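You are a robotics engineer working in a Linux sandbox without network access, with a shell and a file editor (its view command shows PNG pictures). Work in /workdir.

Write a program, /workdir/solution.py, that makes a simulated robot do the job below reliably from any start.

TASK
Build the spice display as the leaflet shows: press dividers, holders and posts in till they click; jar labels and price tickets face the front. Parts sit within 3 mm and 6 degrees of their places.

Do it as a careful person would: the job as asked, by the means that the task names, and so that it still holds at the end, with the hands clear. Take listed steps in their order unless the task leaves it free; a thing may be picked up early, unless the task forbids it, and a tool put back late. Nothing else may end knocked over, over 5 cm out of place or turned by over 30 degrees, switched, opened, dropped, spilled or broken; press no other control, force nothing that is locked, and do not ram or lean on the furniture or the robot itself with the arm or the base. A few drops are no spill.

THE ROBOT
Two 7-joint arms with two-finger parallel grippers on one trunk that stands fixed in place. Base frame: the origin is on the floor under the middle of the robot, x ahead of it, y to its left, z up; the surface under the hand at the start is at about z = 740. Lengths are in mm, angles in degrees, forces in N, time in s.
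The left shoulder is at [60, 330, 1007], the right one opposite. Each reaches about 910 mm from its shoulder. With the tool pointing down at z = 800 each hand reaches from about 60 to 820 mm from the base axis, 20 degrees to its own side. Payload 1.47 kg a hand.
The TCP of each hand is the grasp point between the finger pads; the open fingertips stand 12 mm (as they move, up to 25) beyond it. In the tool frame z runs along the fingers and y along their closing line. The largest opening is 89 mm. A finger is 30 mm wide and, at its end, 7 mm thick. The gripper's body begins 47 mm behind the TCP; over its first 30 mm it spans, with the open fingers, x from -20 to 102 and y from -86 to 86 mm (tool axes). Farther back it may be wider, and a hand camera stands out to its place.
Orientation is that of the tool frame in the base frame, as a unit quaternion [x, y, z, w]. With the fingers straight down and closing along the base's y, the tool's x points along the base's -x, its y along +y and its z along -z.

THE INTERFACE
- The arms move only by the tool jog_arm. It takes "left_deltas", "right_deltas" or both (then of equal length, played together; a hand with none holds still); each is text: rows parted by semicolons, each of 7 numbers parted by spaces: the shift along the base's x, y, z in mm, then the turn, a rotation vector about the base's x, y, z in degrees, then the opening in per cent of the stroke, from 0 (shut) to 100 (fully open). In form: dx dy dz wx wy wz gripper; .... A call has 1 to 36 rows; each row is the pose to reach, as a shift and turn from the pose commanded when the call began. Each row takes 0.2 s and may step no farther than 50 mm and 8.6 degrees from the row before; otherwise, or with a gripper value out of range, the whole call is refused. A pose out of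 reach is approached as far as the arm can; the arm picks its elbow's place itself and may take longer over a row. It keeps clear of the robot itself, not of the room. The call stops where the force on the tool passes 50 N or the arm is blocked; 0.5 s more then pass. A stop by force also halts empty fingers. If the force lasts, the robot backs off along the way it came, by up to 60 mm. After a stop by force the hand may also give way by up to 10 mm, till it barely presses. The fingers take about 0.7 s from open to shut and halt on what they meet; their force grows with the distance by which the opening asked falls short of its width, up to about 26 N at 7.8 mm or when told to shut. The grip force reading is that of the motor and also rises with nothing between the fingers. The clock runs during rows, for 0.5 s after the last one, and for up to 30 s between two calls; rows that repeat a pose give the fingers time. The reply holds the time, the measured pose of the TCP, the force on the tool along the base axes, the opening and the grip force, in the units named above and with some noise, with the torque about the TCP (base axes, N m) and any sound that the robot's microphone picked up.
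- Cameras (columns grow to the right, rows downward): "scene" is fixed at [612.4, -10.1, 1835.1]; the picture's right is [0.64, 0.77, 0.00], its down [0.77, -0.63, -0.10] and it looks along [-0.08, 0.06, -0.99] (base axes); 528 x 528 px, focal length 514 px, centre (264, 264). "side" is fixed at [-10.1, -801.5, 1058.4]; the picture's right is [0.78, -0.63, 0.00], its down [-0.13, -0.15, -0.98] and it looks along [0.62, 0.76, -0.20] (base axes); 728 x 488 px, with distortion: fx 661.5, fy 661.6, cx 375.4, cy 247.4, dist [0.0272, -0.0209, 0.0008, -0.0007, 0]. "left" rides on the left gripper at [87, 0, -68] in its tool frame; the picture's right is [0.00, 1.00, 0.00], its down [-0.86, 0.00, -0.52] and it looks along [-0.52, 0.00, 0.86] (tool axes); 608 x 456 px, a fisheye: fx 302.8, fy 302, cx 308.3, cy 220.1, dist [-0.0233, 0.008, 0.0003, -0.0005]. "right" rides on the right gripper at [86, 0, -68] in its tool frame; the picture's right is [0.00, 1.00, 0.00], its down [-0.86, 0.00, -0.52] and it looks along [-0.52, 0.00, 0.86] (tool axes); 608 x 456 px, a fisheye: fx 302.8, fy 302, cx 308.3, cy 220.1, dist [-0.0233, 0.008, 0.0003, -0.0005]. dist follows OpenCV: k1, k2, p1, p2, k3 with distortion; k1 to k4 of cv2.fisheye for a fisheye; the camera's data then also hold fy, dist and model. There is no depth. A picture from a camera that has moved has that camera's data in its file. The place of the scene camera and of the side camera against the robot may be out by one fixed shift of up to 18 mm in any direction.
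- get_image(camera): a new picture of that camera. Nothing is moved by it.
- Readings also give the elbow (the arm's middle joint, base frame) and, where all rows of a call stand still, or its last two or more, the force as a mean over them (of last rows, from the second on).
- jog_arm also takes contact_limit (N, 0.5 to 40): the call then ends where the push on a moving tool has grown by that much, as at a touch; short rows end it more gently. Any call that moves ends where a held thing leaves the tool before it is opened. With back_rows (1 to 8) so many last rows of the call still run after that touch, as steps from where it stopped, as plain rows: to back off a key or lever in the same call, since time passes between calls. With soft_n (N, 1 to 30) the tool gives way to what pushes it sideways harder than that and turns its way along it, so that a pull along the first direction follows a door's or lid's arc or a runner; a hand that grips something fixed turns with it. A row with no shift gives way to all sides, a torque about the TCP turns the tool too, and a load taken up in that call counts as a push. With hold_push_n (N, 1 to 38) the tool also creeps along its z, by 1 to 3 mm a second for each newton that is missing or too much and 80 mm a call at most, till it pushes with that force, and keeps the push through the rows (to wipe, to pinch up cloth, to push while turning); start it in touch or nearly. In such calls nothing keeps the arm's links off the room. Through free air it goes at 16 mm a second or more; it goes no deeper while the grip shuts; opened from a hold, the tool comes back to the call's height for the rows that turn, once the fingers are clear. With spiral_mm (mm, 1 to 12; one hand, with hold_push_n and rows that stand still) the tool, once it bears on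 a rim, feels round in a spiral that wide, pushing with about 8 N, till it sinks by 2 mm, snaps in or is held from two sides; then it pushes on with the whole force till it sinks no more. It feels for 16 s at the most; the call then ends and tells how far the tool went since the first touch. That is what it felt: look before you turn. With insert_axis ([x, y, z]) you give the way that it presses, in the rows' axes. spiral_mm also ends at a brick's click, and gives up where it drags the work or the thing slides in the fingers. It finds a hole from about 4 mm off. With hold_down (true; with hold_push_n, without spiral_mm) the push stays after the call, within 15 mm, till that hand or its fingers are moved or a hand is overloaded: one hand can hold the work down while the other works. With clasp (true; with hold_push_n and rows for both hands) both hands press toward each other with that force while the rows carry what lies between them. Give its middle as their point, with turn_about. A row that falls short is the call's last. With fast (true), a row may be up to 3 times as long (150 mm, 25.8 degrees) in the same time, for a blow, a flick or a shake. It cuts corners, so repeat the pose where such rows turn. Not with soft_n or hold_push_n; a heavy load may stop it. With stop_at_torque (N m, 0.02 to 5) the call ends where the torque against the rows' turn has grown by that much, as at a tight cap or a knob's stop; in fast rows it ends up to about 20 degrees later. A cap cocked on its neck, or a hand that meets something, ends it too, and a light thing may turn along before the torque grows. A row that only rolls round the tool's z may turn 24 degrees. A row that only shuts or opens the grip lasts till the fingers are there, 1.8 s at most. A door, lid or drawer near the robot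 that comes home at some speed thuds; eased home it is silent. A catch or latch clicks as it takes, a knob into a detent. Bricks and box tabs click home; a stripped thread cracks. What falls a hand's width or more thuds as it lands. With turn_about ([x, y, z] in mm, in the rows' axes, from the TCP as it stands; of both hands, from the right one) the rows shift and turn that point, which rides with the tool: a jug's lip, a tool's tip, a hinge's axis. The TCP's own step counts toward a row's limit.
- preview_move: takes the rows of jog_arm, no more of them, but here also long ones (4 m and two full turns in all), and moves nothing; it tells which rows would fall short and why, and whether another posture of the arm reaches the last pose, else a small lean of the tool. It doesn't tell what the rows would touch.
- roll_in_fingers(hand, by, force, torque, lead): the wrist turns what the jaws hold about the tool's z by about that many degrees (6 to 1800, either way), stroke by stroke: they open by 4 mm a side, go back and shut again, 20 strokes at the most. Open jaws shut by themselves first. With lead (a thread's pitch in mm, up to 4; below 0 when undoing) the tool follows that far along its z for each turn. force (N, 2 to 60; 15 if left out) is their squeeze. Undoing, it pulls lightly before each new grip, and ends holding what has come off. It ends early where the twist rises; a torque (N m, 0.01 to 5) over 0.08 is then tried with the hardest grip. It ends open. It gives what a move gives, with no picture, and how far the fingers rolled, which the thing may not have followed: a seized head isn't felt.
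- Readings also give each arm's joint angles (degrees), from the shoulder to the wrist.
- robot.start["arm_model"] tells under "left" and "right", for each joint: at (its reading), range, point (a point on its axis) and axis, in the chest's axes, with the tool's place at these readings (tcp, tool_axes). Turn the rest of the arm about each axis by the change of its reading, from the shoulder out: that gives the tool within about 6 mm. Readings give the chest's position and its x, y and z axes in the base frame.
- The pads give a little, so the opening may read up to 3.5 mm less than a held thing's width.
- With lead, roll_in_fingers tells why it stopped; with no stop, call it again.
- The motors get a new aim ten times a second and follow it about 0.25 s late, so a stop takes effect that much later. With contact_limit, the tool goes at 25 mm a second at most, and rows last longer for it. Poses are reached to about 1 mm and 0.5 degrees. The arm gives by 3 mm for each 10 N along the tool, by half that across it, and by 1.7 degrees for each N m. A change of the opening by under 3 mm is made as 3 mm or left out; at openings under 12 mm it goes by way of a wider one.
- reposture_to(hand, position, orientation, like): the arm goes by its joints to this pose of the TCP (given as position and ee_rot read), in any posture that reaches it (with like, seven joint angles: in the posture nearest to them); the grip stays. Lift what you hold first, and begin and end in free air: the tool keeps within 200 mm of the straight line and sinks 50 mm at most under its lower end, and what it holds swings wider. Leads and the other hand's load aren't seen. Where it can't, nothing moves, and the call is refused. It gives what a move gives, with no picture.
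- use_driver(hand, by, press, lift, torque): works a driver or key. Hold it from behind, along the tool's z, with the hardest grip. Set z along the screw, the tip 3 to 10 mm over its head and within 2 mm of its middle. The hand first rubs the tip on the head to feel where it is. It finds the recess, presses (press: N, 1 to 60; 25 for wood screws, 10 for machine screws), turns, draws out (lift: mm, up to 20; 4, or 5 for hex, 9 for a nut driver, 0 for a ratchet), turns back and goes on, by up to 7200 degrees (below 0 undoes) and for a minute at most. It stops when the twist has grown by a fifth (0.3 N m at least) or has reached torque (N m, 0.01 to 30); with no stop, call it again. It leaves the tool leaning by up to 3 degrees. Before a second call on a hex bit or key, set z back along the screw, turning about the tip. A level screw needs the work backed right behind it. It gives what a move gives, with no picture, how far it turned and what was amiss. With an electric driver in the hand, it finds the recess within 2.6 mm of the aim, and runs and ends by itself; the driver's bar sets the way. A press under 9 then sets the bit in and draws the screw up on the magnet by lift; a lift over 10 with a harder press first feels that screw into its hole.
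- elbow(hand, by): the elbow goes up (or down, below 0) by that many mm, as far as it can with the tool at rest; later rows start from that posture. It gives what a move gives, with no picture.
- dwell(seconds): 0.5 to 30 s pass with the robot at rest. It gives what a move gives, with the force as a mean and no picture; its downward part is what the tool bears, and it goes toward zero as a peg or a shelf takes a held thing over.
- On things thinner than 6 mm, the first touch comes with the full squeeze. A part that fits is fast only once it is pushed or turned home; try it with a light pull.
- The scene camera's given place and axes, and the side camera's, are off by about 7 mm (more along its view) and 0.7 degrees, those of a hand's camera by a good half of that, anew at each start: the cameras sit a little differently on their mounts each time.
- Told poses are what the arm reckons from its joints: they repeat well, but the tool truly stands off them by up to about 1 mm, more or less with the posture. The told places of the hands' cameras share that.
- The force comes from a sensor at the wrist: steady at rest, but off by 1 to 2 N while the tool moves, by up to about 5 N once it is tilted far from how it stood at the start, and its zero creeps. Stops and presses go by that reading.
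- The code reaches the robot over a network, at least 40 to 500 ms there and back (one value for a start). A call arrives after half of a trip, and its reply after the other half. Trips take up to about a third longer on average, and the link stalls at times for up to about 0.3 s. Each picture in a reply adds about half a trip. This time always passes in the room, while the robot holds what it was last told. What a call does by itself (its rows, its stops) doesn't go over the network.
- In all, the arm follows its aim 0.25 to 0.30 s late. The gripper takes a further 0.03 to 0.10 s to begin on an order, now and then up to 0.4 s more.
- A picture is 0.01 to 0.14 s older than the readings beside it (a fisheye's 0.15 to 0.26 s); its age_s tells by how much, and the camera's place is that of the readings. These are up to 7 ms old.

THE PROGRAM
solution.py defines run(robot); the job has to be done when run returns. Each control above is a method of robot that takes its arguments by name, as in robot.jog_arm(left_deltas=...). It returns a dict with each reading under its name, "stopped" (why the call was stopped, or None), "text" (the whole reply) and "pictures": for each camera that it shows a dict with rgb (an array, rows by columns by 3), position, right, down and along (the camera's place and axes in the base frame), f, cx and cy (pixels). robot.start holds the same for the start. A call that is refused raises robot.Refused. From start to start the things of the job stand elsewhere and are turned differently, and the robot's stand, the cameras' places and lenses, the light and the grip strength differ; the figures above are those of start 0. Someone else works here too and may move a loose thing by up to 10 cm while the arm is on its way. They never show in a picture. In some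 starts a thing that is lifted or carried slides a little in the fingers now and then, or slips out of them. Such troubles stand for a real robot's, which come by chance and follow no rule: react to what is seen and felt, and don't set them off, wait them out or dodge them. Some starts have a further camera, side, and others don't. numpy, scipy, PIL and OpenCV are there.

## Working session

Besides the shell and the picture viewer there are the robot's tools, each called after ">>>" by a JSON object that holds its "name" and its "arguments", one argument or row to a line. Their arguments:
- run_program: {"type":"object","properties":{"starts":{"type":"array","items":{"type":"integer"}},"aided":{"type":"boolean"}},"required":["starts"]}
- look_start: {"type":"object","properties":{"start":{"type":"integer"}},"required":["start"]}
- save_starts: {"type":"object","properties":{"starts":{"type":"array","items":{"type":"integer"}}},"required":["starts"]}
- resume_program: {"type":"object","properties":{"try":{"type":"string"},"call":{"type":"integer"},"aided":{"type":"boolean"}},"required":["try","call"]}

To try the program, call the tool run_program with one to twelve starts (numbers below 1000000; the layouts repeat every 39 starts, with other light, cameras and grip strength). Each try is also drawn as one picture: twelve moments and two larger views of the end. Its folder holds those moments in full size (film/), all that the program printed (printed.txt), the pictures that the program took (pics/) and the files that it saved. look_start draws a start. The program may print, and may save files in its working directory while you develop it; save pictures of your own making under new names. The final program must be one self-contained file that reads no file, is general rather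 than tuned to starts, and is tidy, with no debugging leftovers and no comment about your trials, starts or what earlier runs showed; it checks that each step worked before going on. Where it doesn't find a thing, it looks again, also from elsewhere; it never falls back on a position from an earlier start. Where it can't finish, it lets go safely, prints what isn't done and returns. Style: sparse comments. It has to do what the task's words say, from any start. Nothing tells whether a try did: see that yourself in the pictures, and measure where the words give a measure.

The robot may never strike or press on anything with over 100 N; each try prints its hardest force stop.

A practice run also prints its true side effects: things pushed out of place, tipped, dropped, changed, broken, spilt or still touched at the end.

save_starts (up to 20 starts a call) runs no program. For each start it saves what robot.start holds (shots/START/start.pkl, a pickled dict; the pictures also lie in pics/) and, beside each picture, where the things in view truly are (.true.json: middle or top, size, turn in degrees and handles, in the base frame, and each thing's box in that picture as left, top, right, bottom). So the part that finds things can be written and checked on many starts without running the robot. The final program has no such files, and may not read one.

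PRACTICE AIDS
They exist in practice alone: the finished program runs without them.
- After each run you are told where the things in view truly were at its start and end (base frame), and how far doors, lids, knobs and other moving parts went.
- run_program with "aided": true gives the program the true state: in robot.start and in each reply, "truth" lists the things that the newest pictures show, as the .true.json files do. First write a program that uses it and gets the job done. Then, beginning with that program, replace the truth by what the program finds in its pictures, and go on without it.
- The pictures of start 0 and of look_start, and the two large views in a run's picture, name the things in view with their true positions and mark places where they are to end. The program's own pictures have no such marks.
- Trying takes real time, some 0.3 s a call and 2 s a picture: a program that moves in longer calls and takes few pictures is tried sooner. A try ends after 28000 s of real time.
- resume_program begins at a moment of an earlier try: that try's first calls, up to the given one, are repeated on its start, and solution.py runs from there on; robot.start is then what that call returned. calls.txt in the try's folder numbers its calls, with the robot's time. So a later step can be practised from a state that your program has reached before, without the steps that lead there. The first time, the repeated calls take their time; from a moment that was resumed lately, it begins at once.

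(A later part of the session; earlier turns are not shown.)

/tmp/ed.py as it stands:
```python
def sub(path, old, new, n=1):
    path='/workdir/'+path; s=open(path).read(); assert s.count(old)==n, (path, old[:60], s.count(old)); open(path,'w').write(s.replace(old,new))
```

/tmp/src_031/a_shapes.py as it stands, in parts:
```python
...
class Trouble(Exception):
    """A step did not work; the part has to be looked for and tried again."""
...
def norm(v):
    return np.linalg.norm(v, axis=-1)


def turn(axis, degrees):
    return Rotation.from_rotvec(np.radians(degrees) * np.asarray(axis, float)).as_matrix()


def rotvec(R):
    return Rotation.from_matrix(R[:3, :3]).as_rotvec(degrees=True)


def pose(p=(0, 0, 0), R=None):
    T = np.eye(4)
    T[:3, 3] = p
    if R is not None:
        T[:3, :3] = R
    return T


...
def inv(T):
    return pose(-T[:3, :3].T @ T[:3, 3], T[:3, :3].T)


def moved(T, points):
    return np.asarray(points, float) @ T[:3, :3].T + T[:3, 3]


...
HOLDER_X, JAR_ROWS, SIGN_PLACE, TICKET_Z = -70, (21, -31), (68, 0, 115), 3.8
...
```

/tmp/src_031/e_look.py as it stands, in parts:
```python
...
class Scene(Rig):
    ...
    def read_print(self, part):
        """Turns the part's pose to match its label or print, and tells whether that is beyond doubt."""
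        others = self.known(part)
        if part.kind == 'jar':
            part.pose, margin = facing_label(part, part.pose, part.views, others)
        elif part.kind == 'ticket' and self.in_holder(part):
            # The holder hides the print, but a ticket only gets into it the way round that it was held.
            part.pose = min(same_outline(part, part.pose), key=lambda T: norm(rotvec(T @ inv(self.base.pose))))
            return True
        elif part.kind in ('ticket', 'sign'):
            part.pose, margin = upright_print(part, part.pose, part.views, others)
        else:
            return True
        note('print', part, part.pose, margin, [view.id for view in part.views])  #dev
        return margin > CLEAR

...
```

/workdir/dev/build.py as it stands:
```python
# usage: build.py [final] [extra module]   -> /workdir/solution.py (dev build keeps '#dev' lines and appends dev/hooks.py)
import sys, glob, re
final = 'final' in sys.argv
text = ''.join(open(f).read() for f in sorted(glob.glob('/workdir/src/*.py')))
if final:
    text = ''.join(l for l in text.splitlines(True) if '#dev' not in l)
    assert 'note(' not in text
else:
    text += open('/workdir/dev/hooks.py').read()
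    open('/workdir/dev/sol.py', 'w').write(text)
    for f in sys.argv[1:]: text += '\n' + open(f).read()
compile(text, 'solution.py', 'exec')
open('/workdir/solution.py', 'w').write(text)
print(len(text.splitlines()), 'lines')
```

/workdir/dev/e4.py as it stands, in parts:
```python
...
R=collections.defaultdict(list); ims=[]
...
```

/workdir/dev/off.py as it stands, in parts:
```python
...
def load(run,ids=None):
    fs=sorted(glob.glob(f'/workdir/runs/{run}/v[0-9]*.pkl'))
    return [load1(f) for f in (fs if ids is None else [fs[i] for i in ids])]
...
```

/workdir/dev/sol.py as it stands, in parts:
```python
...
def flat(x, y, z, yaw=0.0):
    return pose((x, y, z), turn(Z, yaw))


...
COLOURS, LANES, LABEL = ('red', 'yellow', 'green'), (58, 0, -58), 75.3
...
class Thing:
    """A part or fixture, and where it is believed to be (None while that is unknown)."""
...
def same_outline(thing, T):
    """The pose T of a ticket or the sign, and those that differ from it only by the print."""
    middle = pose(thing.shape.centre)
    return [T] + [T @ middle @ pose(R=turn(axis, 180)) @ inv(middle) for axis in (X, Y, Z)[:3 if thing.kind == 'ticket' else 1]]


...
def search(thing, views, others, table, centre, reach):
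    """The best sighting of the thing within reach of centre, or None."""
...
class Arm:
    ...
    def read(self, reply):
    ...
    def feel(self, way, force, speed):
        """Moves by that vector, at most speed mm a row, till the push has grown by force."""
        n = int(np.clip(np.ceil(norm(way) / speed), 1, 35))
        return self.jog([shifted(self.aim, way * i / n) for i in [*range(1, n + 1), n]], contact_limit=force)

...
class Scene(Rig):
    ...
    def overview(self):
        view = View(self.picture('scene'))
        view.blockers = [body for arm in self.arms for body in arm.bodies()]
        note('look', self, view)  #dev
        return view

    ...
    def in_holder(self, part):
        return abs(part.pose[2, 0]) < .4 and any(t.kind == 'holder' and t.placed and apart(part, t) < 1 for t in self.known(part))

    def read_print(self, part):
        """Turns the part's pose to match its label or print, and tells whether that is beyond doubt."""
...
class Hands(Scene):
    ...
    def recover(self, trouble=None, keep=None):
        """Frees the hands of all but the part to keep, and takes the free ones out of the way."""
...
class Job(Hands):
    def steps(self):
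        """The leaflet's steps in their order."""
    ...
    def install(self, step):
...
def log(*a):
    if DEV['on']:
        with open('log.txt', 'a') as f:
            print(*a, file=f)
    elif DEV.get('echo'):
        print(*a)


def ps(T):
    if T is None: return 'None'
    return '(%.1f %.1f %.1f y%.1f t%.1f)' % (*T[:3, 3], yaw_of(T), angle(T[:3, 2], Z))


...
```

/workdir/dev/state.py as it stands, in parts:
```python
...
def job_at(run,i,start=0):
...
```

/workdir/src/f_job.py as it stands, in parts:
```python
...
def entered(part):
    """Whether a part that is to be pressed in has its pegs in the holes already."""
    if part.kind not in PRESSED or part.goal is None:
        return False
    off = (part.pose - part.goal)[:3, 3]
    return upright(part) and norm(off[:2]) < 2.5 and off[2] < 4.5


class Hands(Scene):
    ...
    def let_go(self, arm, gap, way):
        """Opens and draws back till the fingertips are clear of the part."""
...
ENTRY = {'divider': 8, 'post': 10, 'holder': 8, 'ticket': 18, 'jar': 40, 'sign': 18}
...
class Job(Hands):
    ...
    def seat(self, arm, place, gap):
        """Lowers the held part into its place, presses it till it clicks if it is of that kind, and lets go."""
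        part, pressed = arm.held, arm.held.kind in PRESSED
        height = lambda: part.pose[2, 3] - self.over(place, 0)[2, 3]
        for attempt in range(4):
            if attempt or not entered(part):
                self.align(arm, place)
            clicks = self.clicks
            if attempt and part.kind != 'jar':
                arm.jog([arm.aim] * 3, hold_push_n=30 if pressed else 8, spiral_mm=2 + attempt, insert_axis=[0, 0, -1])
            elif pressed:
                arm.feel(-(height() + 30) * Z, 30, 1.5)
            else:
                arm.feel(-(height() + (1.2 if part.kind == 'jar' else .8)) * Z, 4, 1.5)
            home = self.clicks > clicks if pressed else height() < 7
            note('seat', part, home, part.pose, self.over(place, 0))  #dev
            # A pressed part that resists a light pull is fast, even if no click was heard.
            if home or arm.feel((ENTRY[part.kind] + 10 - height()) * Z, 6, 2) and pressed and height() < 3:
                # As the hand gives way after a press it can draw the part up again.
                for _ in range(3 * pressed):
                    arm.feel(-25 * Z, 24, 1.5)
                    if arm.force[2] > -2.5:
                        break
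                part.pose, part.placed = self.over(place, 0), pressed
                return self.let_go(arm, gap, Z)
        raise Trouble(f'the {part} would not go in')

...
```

```bash
cd /workdir/dev; awk '/STEP divider 3/{s=1} /STEP divider 4/{s=0} s' ../runs/034_start201/log.txt | grep -vE "^(fit|sight|base)" | cut -c1-260 | tail -32; cat > zz.py <<'E'
import pickle,glob,sys
last=None
for f in sorted(glob.glob(f'../runs/{sys.argv[1]}/v*.pkl')):
    d=pickle.load(open(f,'rb')); t=d['truth']
    if not t: continue
    t=t['things'] if isinstance(t,dict) else t
    s=[(x['centre'],x['yaw'],x['tilt']) for x in t if sys.argv[2] in x['name'] and abs(x['centre'][1]-float(sys.argv[3]))<6]
    if s and s!=last: print(f[-8:],s); last=s
E
python3 zz.py 034_start201 divider 131
```

```text
  #114 t354 jog r (441.6 -21.0 854.8 y180 t45) F[ 0.2  0.5 -1.3] g39.9 q[-52, 43, 79, 142, 5, 11, 13]   
  #115 t355 jog l (499.2 400.3 1016.4 y180 t0) F[-0.1 -0.1  0.5] g20.8 q[-5, -6, -4, 116, 0, 70, -9]   
  #116 t359 jog l (485.2 57.5 884.2 y-160 t44) F[-0.5  0.   0.6] g20.8 q[10, 8, 10, 130, 64, 46, -14]   
  #117 view 30 left eye [565. 117. 916.]
  #118 view 31 right eye [528. -75. 903.]
  #119 t362 jog l (484.1 50.6 875.0 y-160 t45) F[-0.4 -0.1  0.3] g20.8 q[10, 10, 10, 130, 66, 44, -16]   
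  #120 t365 jog l (484.2 19.3 843.3 y-160 t45) F[-0.6 -0.2  0.6] g20.8 q[13, 16, 13, 127, 71, 39, -19] 7  
  #121 t367 jog l (484.6 19.5 843.8 y-160 t46) F[ 0.1 -0.5  1.1] g5.3 q[12, 16, 13, 128, 72, 39, -20]   
  #122 t369 jog r (441.8 -20.8 854.7 y180 t45) F[ 0.7  0.5 -1.1] g56.1 q[-52, 42, 79, 142, 5, 11, 13]   
  #123 t371 jog r (441.1 -45.8 878.6 y180 t45) F[ 0.5  0.8 -1.4] g56.1 q[-62, 41, 86, 144, 4, 17, 13]   
  #124 t374 jog r (500.3 -400.0 1017.4 y180 t0) F[ 0.1  0.5 -0.4] g56.1 q[-108, 24, 110, 114, -23, 75, 10]   
  #125 t377 rep r (500.4 -400.0 1018.0 y180 t0) F[ 0.1  0.4 -0.5] g56.1 q[-10, -6, 0, 115, 0, 71, -9]   
  #126 t382 jog l (592.1 131.8 817.6 y180 t0) F[0.1 0.  0.7] g5.3 q[26, 29, -6, 104, 4, 47, 18]   
  #127 t386 jog r (559.4 23.7 934.7 y90 t27) F[ 0.2  0.5 -0.3] g56.1 q[14, 21, 17, 102, 24, 47, 104]   
  #128 view 32 right eye [555. -87. 959.]
  #129 view 33 left eye [674. 130. 883.]
align 0 (560.8 132.4 776.8 y179.7 t0.4) 1.18 0.45 True [32, 33]
  #130 t390 jog l (591.6 131.2 809.8 y180 t0) F[-0.6  0.2  0.3] g5.3 q[26, 30, -6, 104, 4, 46, 18]   
  #131 t394 jog l (592.3 131.1 799.8 y180 t1) F[-0.7  0.   1.6] g5.3 q[26, 30, -6, 105, 4, 45, 18] 30 row 19 (left hand): touch 
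seat divider False (560.9 131.5 758.6 y179.7 t0.3) (560.2 131.7 757.7 y179.9 t0.0)
  #132 t397 jog l (591.6 132.0 816.5 y180 t1) F[-0.3  0.1  0.5] g5.3 q[26, 29, -6, 104, 3, 46, 18] 6  
  #133 t398 jog l (590.6 131.8 817.4 y-180 t1) F[-0.3  0.2  0.6] g5.3 q[26, 28, -6, 105, 4, 46, 18]   
  #134 view 34 right eye [555. -87. 959.]
  #135 view 35 left eye [672. 132. 884.]
align 0 (559.4 131.5 776.8 y-179.8 t0.4) 1.04 0.54 True [34, 35]
  #136 t402 jog l (590.7 132.1 809.1 y180 t1) F[-0.2 -0.6  0.7] g5.3 q[26, 29, -6, 106, 3, 44, 18]   
  #137 t420 jog l (591.6 130.6 799.9 y-179 t2) F[1.3 0.6 7.7] g5.3 q[26, 30, -6, 105, 2, 45, 20] 30 3 [0, 0, -1]  the left tool went since the first touch: [0.0, -0.9, -0.2]
seat divider False (560.4 131.1 759.3 y-179.3 t1.3) (560.2 131.5 757.7 y179.9 t0.0)
  #138 t422 jog l (591.5 130.6 800.3 y-179 t2) F[ 2.6 -0.6  0.5] g5.3 q[26, 30, -6, 105, 2, 44, 20] 6 row 6 (left hand): touch 
  #139 t425 jog l (591.4 130.6 800.1 y-179 t2) F[ 2.8 -0.7  0.5] g5.0 q[26, 30, -6, 105, 2, 44, 20] 24 row 11 (left hand): touch 
  #140 t427 jog l (589.4 130.4 799.1 y-179 t1) F[-0.4  0.2  0.4] g20.8 q[26, 30, -6, 105, 2, 45, 21]   
  #141 t429 jog l (589.8 130.9 847.5 y-179 t1) F[-0.4 -0.2  0.9] g20.8 q[26, 26, -6, 103, 2, 51, 21]   
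v032.pkl [([561.0, 132.0, 793.0], -90.0, 1)]
v034.pkl [([559.0, 132.0, 793.0], -90.0, 1)]
v036.pkl [([560.0, 131.0, 776.0], -89.0, 0)]
```

```bash
cd /workdir/dev; cat > pr.py <<'E'
import re, sys, glob, numpy as np, collections
H=collections.defaultdict(list)
for run in sys.argv[1:]:
  for d in sorted(glob.glob(f'../runs/{run}_*')):
    try: L=open(d+'/log.txt').read().split('\n')
    except: continue
    for i,l in enumerate(L):
        m=re.match(r'seat (divider|post|holder) (True|False) \(([-\d.]+) ([-\d.]+) ([-\d.]+) y([-\d.]+) t([-\d.]+)\) \(([-\d.]+) ([-\d.]+) ([-\d.]+)',l)
        if not m: continue
        h=float(m[5])-float(m[10])
        t=re.search(r'jog \w \(([-\d.]+) ([-\d.]+)',L[i-1])
        off=np.hypot(float(t[1])-float(m[3]),float(t[2])-float(m[4])) if t else -1
        H[m[1],m[2]].append(h)
        if m[2]=='False' and h<4 or m[1]=='divider' and off>20 or m[2]=='True' and h>1.5:
            print(d[8:],m[1],m[2],f'h={h:.1f} off={off:.0f} tilt={m[7]}',re.search(r'F\[[^\]]*\]',L[i-1])[0],'|',re.sub(r'.*(F\[[^\]]*\]).*\] ',r'\1 ',L[i+1])[:60], '|', L[i+2][-40:] if 'jog' in L[i+2] else '')
for k,v in sorted(H.items()): print(k,len(v),np.percentile(v,[0,5,50,95,100]).round(1))
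E
python3 pr.py 015 016 019 020 024 028 031 034
```

```text
016_start29 post False h=-12.2 off=2 tilt=1.3 F[ 0.3 -0.3  0.6] | F[ 0.3 -0.2 -0.1] 6   | 4] g12.7 q[4, 38, 26, 80, -17, 67, 2]   
016_start29 post False h=-17.5 off=2 tilt=0.4 F[-2.2 -1.1  6.9] | F[ 0.1  0.1 -0.4] 6   | 1] g12.7 q[3, 34, 26, 86, -15, 61, 1]   
016_start29 post False h=-17.7 off=2 tilt=0.6 F[-0.9 -1.4  8.4] | F[ 0.1 -0.1 -0.2] 6   | 4] g12.5 q[4, 34, 24, 87, -14, 60, 1]   
019_start40 divider True h=4.1 off=0 tilt=0.2 F[ 0.3 -1.   1.1] | F[ 0.4 -0.8  1. ] 24 row 12 (right hand): touch  |  g20.9 q[31, 56, 11, 59, -10, 65, 42]   
020_start31 divider True h=0.0 off=36 tilt=0.1 F[-1.8 -0.4  0.6] | F[-1.1 -0.4  0.8] 24 row 12 (right hand): touch  |  g20.8 q[39, 45, 21, 85, -37, 48, 77]   
031_start108 holder False h=1.9 off=1 tilt=0.2 F[-0.7  0.8 -5.4] | F[-0.9  0.3  0.1] 6   |  g9.2 q[24, 36, 22, 96, -16, 52, -37]   
034_start201 divider False h=0.9 off=31 tilt=0.3 F[-0.7  0.   1.6] | F[-0.3  0.1  0.5] 6   | 6] g5.3 q[26, 28, -6, 105, 4, 46, 18]   
034_start201 divider False h=1.6 off=31 tilt=1.3 F[1.3 0.6 7.7] | F[ 2.6 -0.6  0.5] 6 row 6 (left hand): touch  | 2, 44, 20] 24 row 11 (left hand): touch 
034_start210 divider True h=0.0 off=36 tilt=0.1 F[ 0.8 -0.2  1.3] | F[1.5 0.  0.7] 24 row 11 (right hand): touch  | g20.8 q[19, 37, 20, 100, -36, 37, 62]   
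034_start210 holder True h=2.7 off=1 tilt=0.2 F[-0.2  0.4  2.3] | F[0.2 0.4 2.1] 24 row 10 (right hand): touch  | g25.1 q[-1, 44, 43, 96, -36, 54, -34]   
034_start213 holder True h=1.7 off=1 tilt=0.2 F[ 0.3 -0.2 -7.7] | F[-2.9  2.7 -1.8] 24 row 13 (left hand): touch  | g24.9 q[26, 42, 22, 91, -19, 51, -35]   
('divider', 'False') 4 [0.9 1.  2.8 4.3 4.3]
('divider', 'True') 262 [-2.1 -0.5  0.   0.5  4.1]
('holder', 'False') 55 [1.9 5.6 6.2 6.8 7.2]
('holder', 'True') 186 [-1.4 -0.8 -0.2  0.4  2.7]
('post', 'False') 3 [-17.7 -17.7 -17.5 -12.7 -12.2]
('post', 'True') 117 [-16.9 -15.7 -10.6  -2.5  -0.5]
```

```bash
cd /workdir/dev; for s in 213 219; do awk '/STEP holder 1/{s=1} /STEP holder 2/{s=0} s' ../runs/034_start$s/log.txt | grep -vE "^(fit|sight|base)" | cut -c1-260 | tail -8; done; python3 zz.py 034_start213 holder 20;  python3 zz.py 034_start219 holder 69; awk '/STEP holder 3/{s=1} /STEP red t/{s=0} s' ../runs/034_start213/log.txt | grep -vE "^(fit|sight|base)" | cut -c1-260 | tail -7
```

```text
  #202 view 46 right eye [497.  97. 868.]
align 0 (499.3 19.1 776.7 y0.1 t0.2) 1.59 0.29 True [45, 46]
  #203 t540 jog r (498.5 17.6 797.9 y-90 t0) F[-0.4 -1.2  0.5] g8.7 q[14, 32, 27, 106, -20, 46, -39]   
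  #204 t544 jog r (498.4 18.6 787.1 y-90 t0) F[-0.3 -1.4  1.6] g8.7 q[15, 34, 27, 106, -21, 45, -38] 30 row 19 (right hand): touch heard: snap
seat holder True (499.0 18.7 757.5 y0.0 t0.3) (498.7 17.7 757.4 y-0.1 t0.0)
  #205 t546 jog r (498.4 18.7 787.1 y-90 t0) F[ 0.  -0.8  0.5] g8.7 q[15, 34, 27, 106, -21, 45, -38] 24 row 10 (right hand): touch 
  #206 t548 jog r (498.1 17.7 787.3 y-90 t0) F[-0.5 -0.9  0.4] g24.9 q[14, 34, 27, 106, -21, 45, -38]   
  #207 t550 jog r (498.0 17.6 826.7 y-90 t0) F[-0.6 -0.9  0.6] g24.9 q[13, 30, 29, 106, -18, 49, -40]   
  #209 view 49 right eye [502. 150. 881.]
align 0 (498.7 68.3 777.1 y-0.1 t0.5) 0.95 0.49 True [48, 49]
  #210 t554 jog r (498.3 69.2 805.1 y-90 t0) F[0.3 0.  0.2] g8.9 q[50, 34, -10, 98, 7, 48, -52]   
  #211 t558 jog r (498.4 68.9 792.9 y-90 t1) F[-0.4  0.7  0.7] g9.2 q[50, 36, -9, 98, 8, 47, -53] 30 row 17 (right hand): touch heard: snap
seat holder True (498.6 68.8 756.6 y-0.1 t0.2) (498.3 68.0 757.5 y-0.1 t0.0)
  #212 t561 jog r (498.4 69.0 792.9 y-90 t1) F[-0.5  0.5  0.9] g9.2 q[50, 36, -9, 98, 7, 47, -53] 24 row 11 (right hand): touch 
  #213 t563 jog r (498.5 68.7 792.7 y-90 t1) F[0.1 0.1 0. ] g24.8 q[50, 36, -9, 98, 7, 47, -53]   
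  #214 t564 jog r (497.8 68.3 826.6 y-90 t1) F[-0.1  0.3  0.2] g25.2 q[50, 32, -9, 97, 6, 51, -52]   
v045.pkl [([499.0, 19.0, 783.0], -90.0, 0)]
v047.pkl [([498.0, 19.0, 764.0], -90.0, 0)]
v068.pkl [([498.0, 20.0, 764.0], -90.0, 0)]
v074.pkl [([499.0, 20.0, 765.0], -90.0, 3)]
v141.pkl [([499.0, 20.0, 765.0], -90.0, 2)]
v048.pkl [([498.0, 69.0, 784.0], -90.0, 0)]
v050.pkl [([498.0, 69.0, 764.0], -90.0, 1)]
v065.pkl [([498.0, 70.0, 764.0], -90.0, 1)]
v071.pkl [([499.0, 70.0, 765.0], -90.0, 4)]
v073.pkl [([498.0, 70.0, 765.0], -90.0, 3)]
v118.pkl [([498.0, 70.0, 765.0], -90.0, 2)]
v123.pkl [([498.0, 69.0, 765.0], -90.0, 2)]
align 0 (498.7 -98.0 776.0 y-0.1 t0.3) 1.2 0.27 True [66, 67]
  #307 t895 jog l (499.7 -97.6 799.4 y90 t0) F[-0.2  0.3 -0.8] g8.7 q[26, 41, 22, 91, -18, 52, -35]   
  #308 t899 jog l (498.3 -97.6 789.9 y90 t0) F[ 0.3 -0.2 -7.7] g8.7 q[26, 42, 22, 91, -19, 51, -35] 30 row 16 (left hand): touch heard: snap
seat holder True (498.5 -97.0 759.1 y-0.1 t0.2) (499.6 -97.4 757.4 y-0.2 t0.0)
  #309 t902 jog l (498.3 -98.0 788.4 y90 t0) F[-2.9  2.7 -1.8] g8.7 q[26, 42, 22, 91, -19, 51, -35] 24 row 13 (left hand): touch 
  #310 t904 jog l (499.2 -98.0 787.9 y90 t0) F[-0.2  0.3 -0.8] g24.9 q[26, 42, 22, 91, -19, 51, -35]   
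  #311 t906 jog l (500.0 -97.8 826.6 y90 t0) F[-0.1  0.3 -0.9] g24.9 q[26, 38, 23, 90, -17, 55, -36]   
```

```bash
cd /workdir/dev; awk '/STEP red ticket/{s=1} /STEP yellow t/{s=0} s' ../runs/034_start219/log.txt | grep -vE "^(fit|sight|base)" | cut -c1-200 | awk '/^DROP/{s=1} s'; python3 zz.py 034_start219 "red price" 69
```

```text
DROP red ticket 16 18 (498.9 68.4 796.2 y-0.2 t0.2)
  #305 t805 jog l (498.7 68.1 846.1 y90 t0) F[-0.1 -0.2  0. ] g15.9 q[24, 16, 8, 117, -3, 46, -57]   
TROUBLE the red ticket slipped out of the fingers
  #306 t806 jog l (498.7 68.1 846.1 y90 t0) F[ 0.  -0.2  0. ] g18.9 q[24, 16, 8, 117, -3, 46, -57]   
  #307 t808 jog l (499.1 68.4 886.4 y90 t0) F[-0.1 -0.1 -0.1] g18.9 q[23, 13, 8, 115, -2, 52, -58] 15  
  #308 t812 jog l (531.7 79.0 945.2 y18 t20) F[-0.2 -0.2 -0.1] g18.9 q[11, 26, 15, 85, 7, 84, -139]   
  #309 view 66 left eye [ 475.   60. 1041.]
  #310 t814 jog l (443.5 85.3 938.5 y-17 t10) F[ 0.  -0.3  0.2] g18.9 q[13, -8, 20, 132, 0, 45, -164]   
  #311 view 67 left eye [349. 114. 992.]
  #312 t823 jog r (291.7 -141.4 1010.5 y-168 t47) F[ 0.6 -1.3 -0.5] g68.5 q[7, 6, 27, 108, 6, 114, 29]   
  #313 t828 jog r (455.3 -39.0 1020.8 y68 t10) F[0.3 0.2 0.6] g68.5 q[2, -5, 31, 115, 9, 61, 141]   
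  #314 view 68 right eye [ 417. -123. 1073.]
  #315 t834 jog l (404.4 128.7 964.1 y152 t13) F[-0.2 -0.1 -0.1] g18.9 q[-19, -4, 47, 119, 6, 77, -3]   
  #316 t836 jog l (511.1 73.0 970.6 y-162 t15) F[-0.2 -0.2  0. ] g18.9 q[-11, 24, 44, 92, -4, 80, 51]   
  #317 view 69 left eye [ 610.  105. 1014.]
best red ticket (501.3 69.7 760.7 y0.1 t4.5) 1.01 [66, 67, 68, 69]
found red ticket (501.3 69.7 760.7 y0.1 t4.5) 1.01
plan red ticket (501.3 69.7 760.7 y0.1 t4.5) 0.05 left (497.4 69.2 810.5 y90 t5) 28 left (499.0 68.9 811.3 y90 t0) 18
  #318 t847 jog l (511.3 72.9 970.9 y-162 t15) F[-0.3 -0.2  0. ] g28.1 q[-11, 24, 44, 92, -4, 80, 51]   
  #319 t851 jog r (500.0 -400.5 1017.3 y180 t0) F[0.4 0.5 0.2] g68.5 q[-8, -6, -1, 116, 0, 70, -9]   
  #320 t856 jog l (494.1 68.7 853.0 y90 t5) F[ 0.  -0.2  0.2] g28.1 q[-23, 24, 58, 120, -32, 48, -35]   
  #321 view 70 left eye [489. -21. 921.]
  #322 t857 jog l (494.2 68.8 853.0 y90 t5) F[ 0.  -0.2  0.1] g28.1 q[-23, 24, 58, 120, -32, 48, -35]   
  #323 t860 jog l (497.1 69.4 810.5 y90 t5) F[-0.1 -0.2  0.2] g28.1 q[-19, 30, 53, 120, -40, 44, -31] 7  
  #324 t862 jog l (496.1 68.6 810.4 y90 t4) F[-3.   0.1  1.4] g1.9 q[-19, 30, 54, 120, -39, 45, -31]   
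  #325 t863 jog l (497.0 69.5 825.3 y90 t5) F[-0.4 -0.3  0.3] g1.9 q[-20, 28, 55, 120, -37, 46, -32] 25  
  #326 t864 jog l (499.5 68.1 840.6 y90 t0) F[-0.1 -0.2  0.1] g1.9 q[-22, 30, 58, 116, -32, 51, -37]   
  #327 t870 jog r (392.7 12.4 909.6 y-13 t34) F[ 0.1 -0.2  0.1] g68.5 q[16, -4, 36, 139, -48, 33, -73]   
  #328 t872 jog r (400.6 69.2 898.9 y-0 t37) F[ 0.  -0.3  0.1] g68.5 q[20, 9, 40, 127, -61, 42, -76]   
  #329 view 71 right eye [295.  74. 904.]
  #330 view 72 left eye [499. -20. 910.]
align 0 (499.1 68.6 791.7 y0.0 t0.5) 1.78 0.65 True [71, 72]
  #331 t874 jog l (498.9 68.5 830.8 y90 t0) F[ 0.  -0.3  0.1] g1.9 q[-21, 31, 56, 116, -33, 51, -36]   
  #332 t878 jog l (499.0 68.9 811.0 y90 t0) F[ 0.1 -0.1  0.6] g1.9 q[-19, 33, 54, 116, -36, 49, -35] 4 row 16 (left hand): touch 
seat red ticket True (498.7 69.3 762.4 y-0.4 t0.1) (498.4 69.1 761.3 y-0.3 t0.0)
  #333 t880 jog l (499.0 68.8 811.0 y90 t0) F[ 0.1 -0.3  0.1] g18.1 q[-19, 33, 54, 116, -36, 49, -35]   
  #334 t882 jog l (499.1 68.8 846.5 y90 t0) F[ 0.  -0.3  0.1] g18.1 q[-22, 29, 58, 115, -31, 53, -38]   
  #335 view 73 right eye [295.  73. 904.]
  #336 view 74 left eye [499. -20. 916.]
inspect red ticket (500.2 69.3 761.5 y-0.7 t0.1) 1.68 0.34 1.2 [73, 74]
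v066.pkl [([499.0, 69.0, 780.0], -90.0, 1)]
v071.pkl [([499.0, 69.0, 810.0], -90.0, 1)]
v072.pkl [([500.0, 69.0, 810.0], -90.0, 1)]
v073.pkl [([500.0, 69.0, 780.0], -90.0, 3)]
v141.pkl [([500.0, 69.0, 780.0], -90.0, 2)]
```

```bash
cd /workdir; python3 - <<'E'
import sys; sys.path.insert(0,'/tmp')
from ed import sub
sub('src/f_job.py', """            # A pressed part that resists a light pull is fast, even if no click was heard.
            if home or arm.feel((ENTRY[part.kind] + 10 - height()) * Z, 6, 2) and pressed and height() < 3:
""", """            if not home and entered(part) and norm(inv(arm.grip)[:2, 3]) > 15:
                self.let_go(arm, gap, Z)
                raise Trouble(f'the {part} has to be pressed in its middle')
            # A pressed part that is right down and resists a light pull is fast, even if no click was heard.
            down = pressed and height() < 1.2
            if home or arm.feel((ENTRY[part.kind] + 10 - height()) * Z, 6 + max(arm.force[2], 0), 2) and down:
""")
sub('src/e_look.py', """            part.pose = min(same_outline(part, part.pose), key=lambda T: norm(rotvec(T @ inv(self.base.pose))))
            return True
""", """            T = min((inv(self.base.pose) @ T for T in same_outline(part, part.pose)), key=lambda T: norm(rotvec(T)))
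            in_slot = abs(moved(T, part.shape.centre)[0] - HOLDER_X) < 4
            part.pose = self.base.pose @ (pose((HOLDER_X, *T[1:3, 3]), turn(X, rotvec(T)[0])) if in_slot else T)
            return True
""")
E
cat dev/state.py; ls dev/x_*.py; grep -l job_at dev/x_*.py; grep -n "def same_outline" -A8 src/*.py; grep -n "^def pose" -A8 src/a_shapes.py
```

```text
# rebuild a Job (on the kinematic Fake) in the state of a recorded view
from off import *
def job_at(run,i,start=0):
    v=load(run,[i])[0]; fk=Fake(start); job=Job(fk)
    job.things=[]; job.parts=[]
    for k,c,T,p in v.things:
        if k=='zone': job.things.append(Thing('zone',None,shape=ZONE)); continue
        t=Thing(k,T,c); t.placed=p; job.things.append(t)
        if k=='base': job.base=t
        elif 'mat' in k: job.mats[k]=t
        elif k!='leaflet': job.parts.append(t)
    job.table=v.table; job.lanes=list(COLOURS)
    for a,(T,q,gap,h) in zip(job.arms,v.arms):
        fk.put(fk.arms[a.side],T,q); fk.r[a.side+'_finger_gap']=gap; a.read(fk.r); a.aim=a.pose; a.opening=gap/.888
        if h is not None:
            a.held=job.things[h]; a.grip=inv(T)@a.held.pose; a.width=gap; fk.width[a.side]=gap
    return job,v
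dev/x_cfg.py
dev/x_drop.py
dev/x_pinch.py
dev/x_pinch2.py
dev/x_rel.py
dev/x_survey.py
dev/x_t1.py
dev/x_t2.py
dev/x_t3.py
src/b_vision3.py:66:def same_outline(thing, T):
src/b_vision3.py-67-    """The pose T of a ticket or the sign, and those that differ from it only by the print."""
src/b_vision3.py-68-    middle = pose(thing.shape.centre)
src/b_vision3.py-69-    return [T] + [T @ middle @ pose(R=turn(axis, 180)) @ inv(middle) for axis in (X, Y, Z)[:3 if thing.kind == 'ticket' else 1]]
src/b_vision3.py-70-
src/b_vision3.py-71-
src/b_vision3.py-72-def upright_print(thing, T, views, others):
src/b_vision3.py-73-    """Of the poses with the same outline as T, the one that matches the print, and how clearly."""
src/b_vision3.py-74-    faces, field = ((-6, 6), (34, 43)) if thing.kind == 'sign' else ((-1,), (5, 19))
44:def pose(p=(0, 0, 0), R=None):
45-    T = np.eye(4)
46-    T[:3, 3] = p
47-    if R is not None:
48-        T[:3, :3] = R
49-    return T
50-
51-
52-def flat(x, y, z, yaw=0.0):
```

```bash
cd /workdir; cat > dev/x_t4.py <<'E'


def restore(robot, run, ids):
    job = Job(robot)
    vs = [pickle.load(open(f'/workdir/runs/{run}/v{i:03d}.pkl', 'rb')) for i in ids]
    v = vs[-1]; job.things, job.parts = [], []
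    for k, c, T, p in v['things']:
        t = Thing(k, T, c); t.placed = p; job.things.append(t)
        if k == 'base': job.base = t
        elif 'mat' in k: job.mats[k] = t
        elif k != 'leaflet': job.parts.append(t)
    job.table, job.lanes = v['table'], list(COLOURS)
    for a, (T, q, gap, h) in zip(job.arms, v['arms']):
        w = next(x for x in vs if x['name'] == a.side)
        a.mount, a.white, a.opening = inv(w['anchor']) @ w['pose'], w['white'], a.gap / .888
        if h is not None:
            a.held = job.things[h]; a.grip = inv(T) @ a.held.pose; a.width = 5; a.opening = 0.
            a.held.pose = a.pose @ a.grip
    return job


def run(robot):
    if 'start201' in os.getcwd():
        job = restore(robot, '034_start201', (32, 33))
        step = job.steps()[2]; step.part = job.arms[0].held
        feel, first = Arm.feel, [1]
        def weak(self, way, force, speed):
            if force == 30 and first: first.pop(); force = 9
            return feel(self, way, force, speed)
        Arm.feel = weak
    else:
        job = restore(robot, '034_start219', (68, 69))
        step = job.steps()[9]; part = step.part = next(t for t in job.parts if t.kind == 'ticket' and t.colour == 'red')
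        part.last, part.hints = np.array([499., 69, 790]), [flat(498.9, 68.4, 761)]
        part.pose = pose((501.3, 69.7, 760.7), turn(Y, -4.5))
    job.install(step)
    job.recover(); job.overview()
    print(''.join(l[:170] + '\n' for l in open('log.txt').read().split('\n') if l.startswith(('seat', 'TROU', 'plan', 'insp', 'align')) or 'snap' in l))
E
python3 dev/build.py dev/x_t4.py
```

```text
2450 lines
```

>>> {"name": "resume_program", "arguments": {
  "try": "034_start201",
  "call": 129,
  "aided": true
}}

```text
start 201: the program ran to its end; ended at 436 s after 21 calls; force stops 0; side effects: none; picture: runs/035_start201/film.png
truly, at the start (base frame, mm): header sign middle [614.0, -140.0, 779.0], turned -90.0 degrees; red price ticket middle [448.0, 380.0, 770.0], turned -90.0 degrees; chilli flake jar middle [648.0, 460.0, 794.0], turned -76.0 degrees; chilli flake jar middle [548.0, 540.0, 794.0], turned -112.0 degrees; yellow price ticket middle [448.0, 540.0, 770.0], turned -90.0 degrees; five spice jar middle [648.0, 380.0, 794.0], turned -82.0 degrees; five spice jar middle [548.0, 460.0, 794.0], turned -65.0 degrees; green price ticket middle [448.0, 460.0, 770.0], turned -90.0 degrees; green pepper jar middle [648.0, 540.0, 794.0], turned -100.0 degrees; green pepper jar middle [548.0, 380.0, 794.0], turned -107.0 degrees; lane divider middle [468.0, -62.0, 768.0], turned -90.0 degrees; lane divider middle [468.0, -114.0, 768.0], turned -90.0 degrees; lane divider middle [468.0, -166.0, 768.0], turned -90.0 degrees; lane divider middle [468.0, -218.0, 768.0], turned -90.0 degrees; ticket holder middle [563.0, -58.0, 758.0], turned -90.0 degrees; ticket holder middle [563.0, -140.0, 758.0], turned -90.0 degrees
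truly, at the end (base frame, mm): header sign middle [614.0, -140.0, 779.0], turned -90.0 degrees; red price ticket middle [448.0, 380.0, 770.0], turned -90.0 degrees; chilli flake jar middle [648.0, 460.0, 794.0], turned -76.0 degrees; chilli flake jar middle [548.0, 540.0, 794.0], turned -112.0 degrees; yellow price ticket middle [448.0, 540.0, 770.0], turned -90.0 degrees; five spice jar middle [648.0, 380.0, 794.0], turned -82.0 degrees; five spice jar middle [548.0, 460.0, 794.0], turned -65.0 degrees; green price ticket middle [448.0, 460.0, 770.0], turned -90.0 degrees; green pepper jar middle [648.0, 540.0, 794.0], turned -100.0 degrees; green pepper jar middle [548.0, 380.0, 794.0], turned -107.0 degrees; lane divider middle [560.0, 247.0, 774.0], turned -90.0 degrees; lane divider middle [560.0, 189.0, 774.0], turned -90.0 degrees; lane divider middle [560.0, 131.0, 774.0], turned -90.0 degrees; lane divider middle [468.0, -218.0, 768.0], turned -90.0 degrees; ticket holder middle [563.0, -58.0, 758.0], turned -90.0 degrees; ticket holder middle [563.0, -140.0, 758.0], turned -90.0 degrees
plan divider (559.9 132.4 776.6 y179.7 t0.2) 0.0 left (592.3 132.0 817.9 y180 t0) None left (592.4 132.0 799.0 y180 t0) 21
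align 0 (560.7 132.5 776.5 y179.6 t0.5) 1.22 0.53 True [0, 1]
seat divider False (560.6 131.1 759.2 y-179.8 t0.6) (560.2 131.6 757.7 y179.9 t0.0)
TROUBLE the divider has to be pressed in its middle
plan divider (560.6 131.1 759.2 y-179.8 t0.6) 0.0 left (561.0 131.3 804.2 y-180 t1) 31 left (560.2 131.6 802.7 y180 t0) 21
  #16 t424 jog l (561.5 131.1 803.0 y-180 t0) F[-0.7  0.5  1.2] g5.0 q[26, 26, -5, 111, 4, 43, 19] 30 row 13 (left hand): touch heard: snap
seat divider True (561.1 131.0 758.1 y180.0 t0.5) (560.2 131.6 757.7 y179.9 t0.0)
```

```bash
cd /workdir; python3 dev/build.py >/dev/null; cd dev; python3 - <<'E'
from state import *
job,v=job_at('034_start219',69)
part=next(t for t in job.parts if t.kind=='ticket' and t.colour=='red')
for T in (pose((501.3,69.7,760.7),turn(Y,-4.5)), pose((499,69.7,766),turn(Y,3)@turn(X,20)), pose((507.3,69.7,758),turn(Y,-10)), pose((499,69,797.5),turn(Y,180))):
    part.pose=T; part.views=[]
    print(job.in_holder(part), end=' ')
    if job.in_holder(part): job.read_print(part)
    print(ps(T),'->',ps(part.pose), rotvec(part.pose).round(1))
E
cd ..; cat > dev/x_cfg.py <<'E'

SEED, STEP_LIMIT, RUN_LIMIT = 37, 600, 2700
DROPS = lambda kind, R: int(R.random() < {'divider': .25, 'post': .35, 'holder': .33, 'ticket': .45, 'jar': .25, 'sign': .5}[kind])
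KEEP = lambda s: True
E
python3 dev/build.py dev/x_cfg.py dev/x_drop.py; for l in 2 4 7 10 18 20 25 31 35 36; do echo -n "$((l+234)) "; done
```

```text
True (501.3 69.7 760.7 y0.0 t4.5) -> (499.0 69.7 760.7 y-0.2 t0.0) [ 0.  -0.  -0.2]
True (499.0 69.7 766.0 y-0.5 t20.2) -> (499.0 69.7 766.0 y-0.2 t20.0) [20.  -0.  -0.2]
True (507.3 69.7 758.0 y0.0 t10.0) -> (507.3 69.7 758.0 y-0.0 t10.0) [ -0. -10.  -0.]
True (499.0 69.0 797.5 y0.0 t180.0) -> (499.0 69.0 761.9 y-0.2 t0.0) [ 0.  -0.  -0.2]
2459 lines
236 238 241 244 252 254 259 265 269 270 
```

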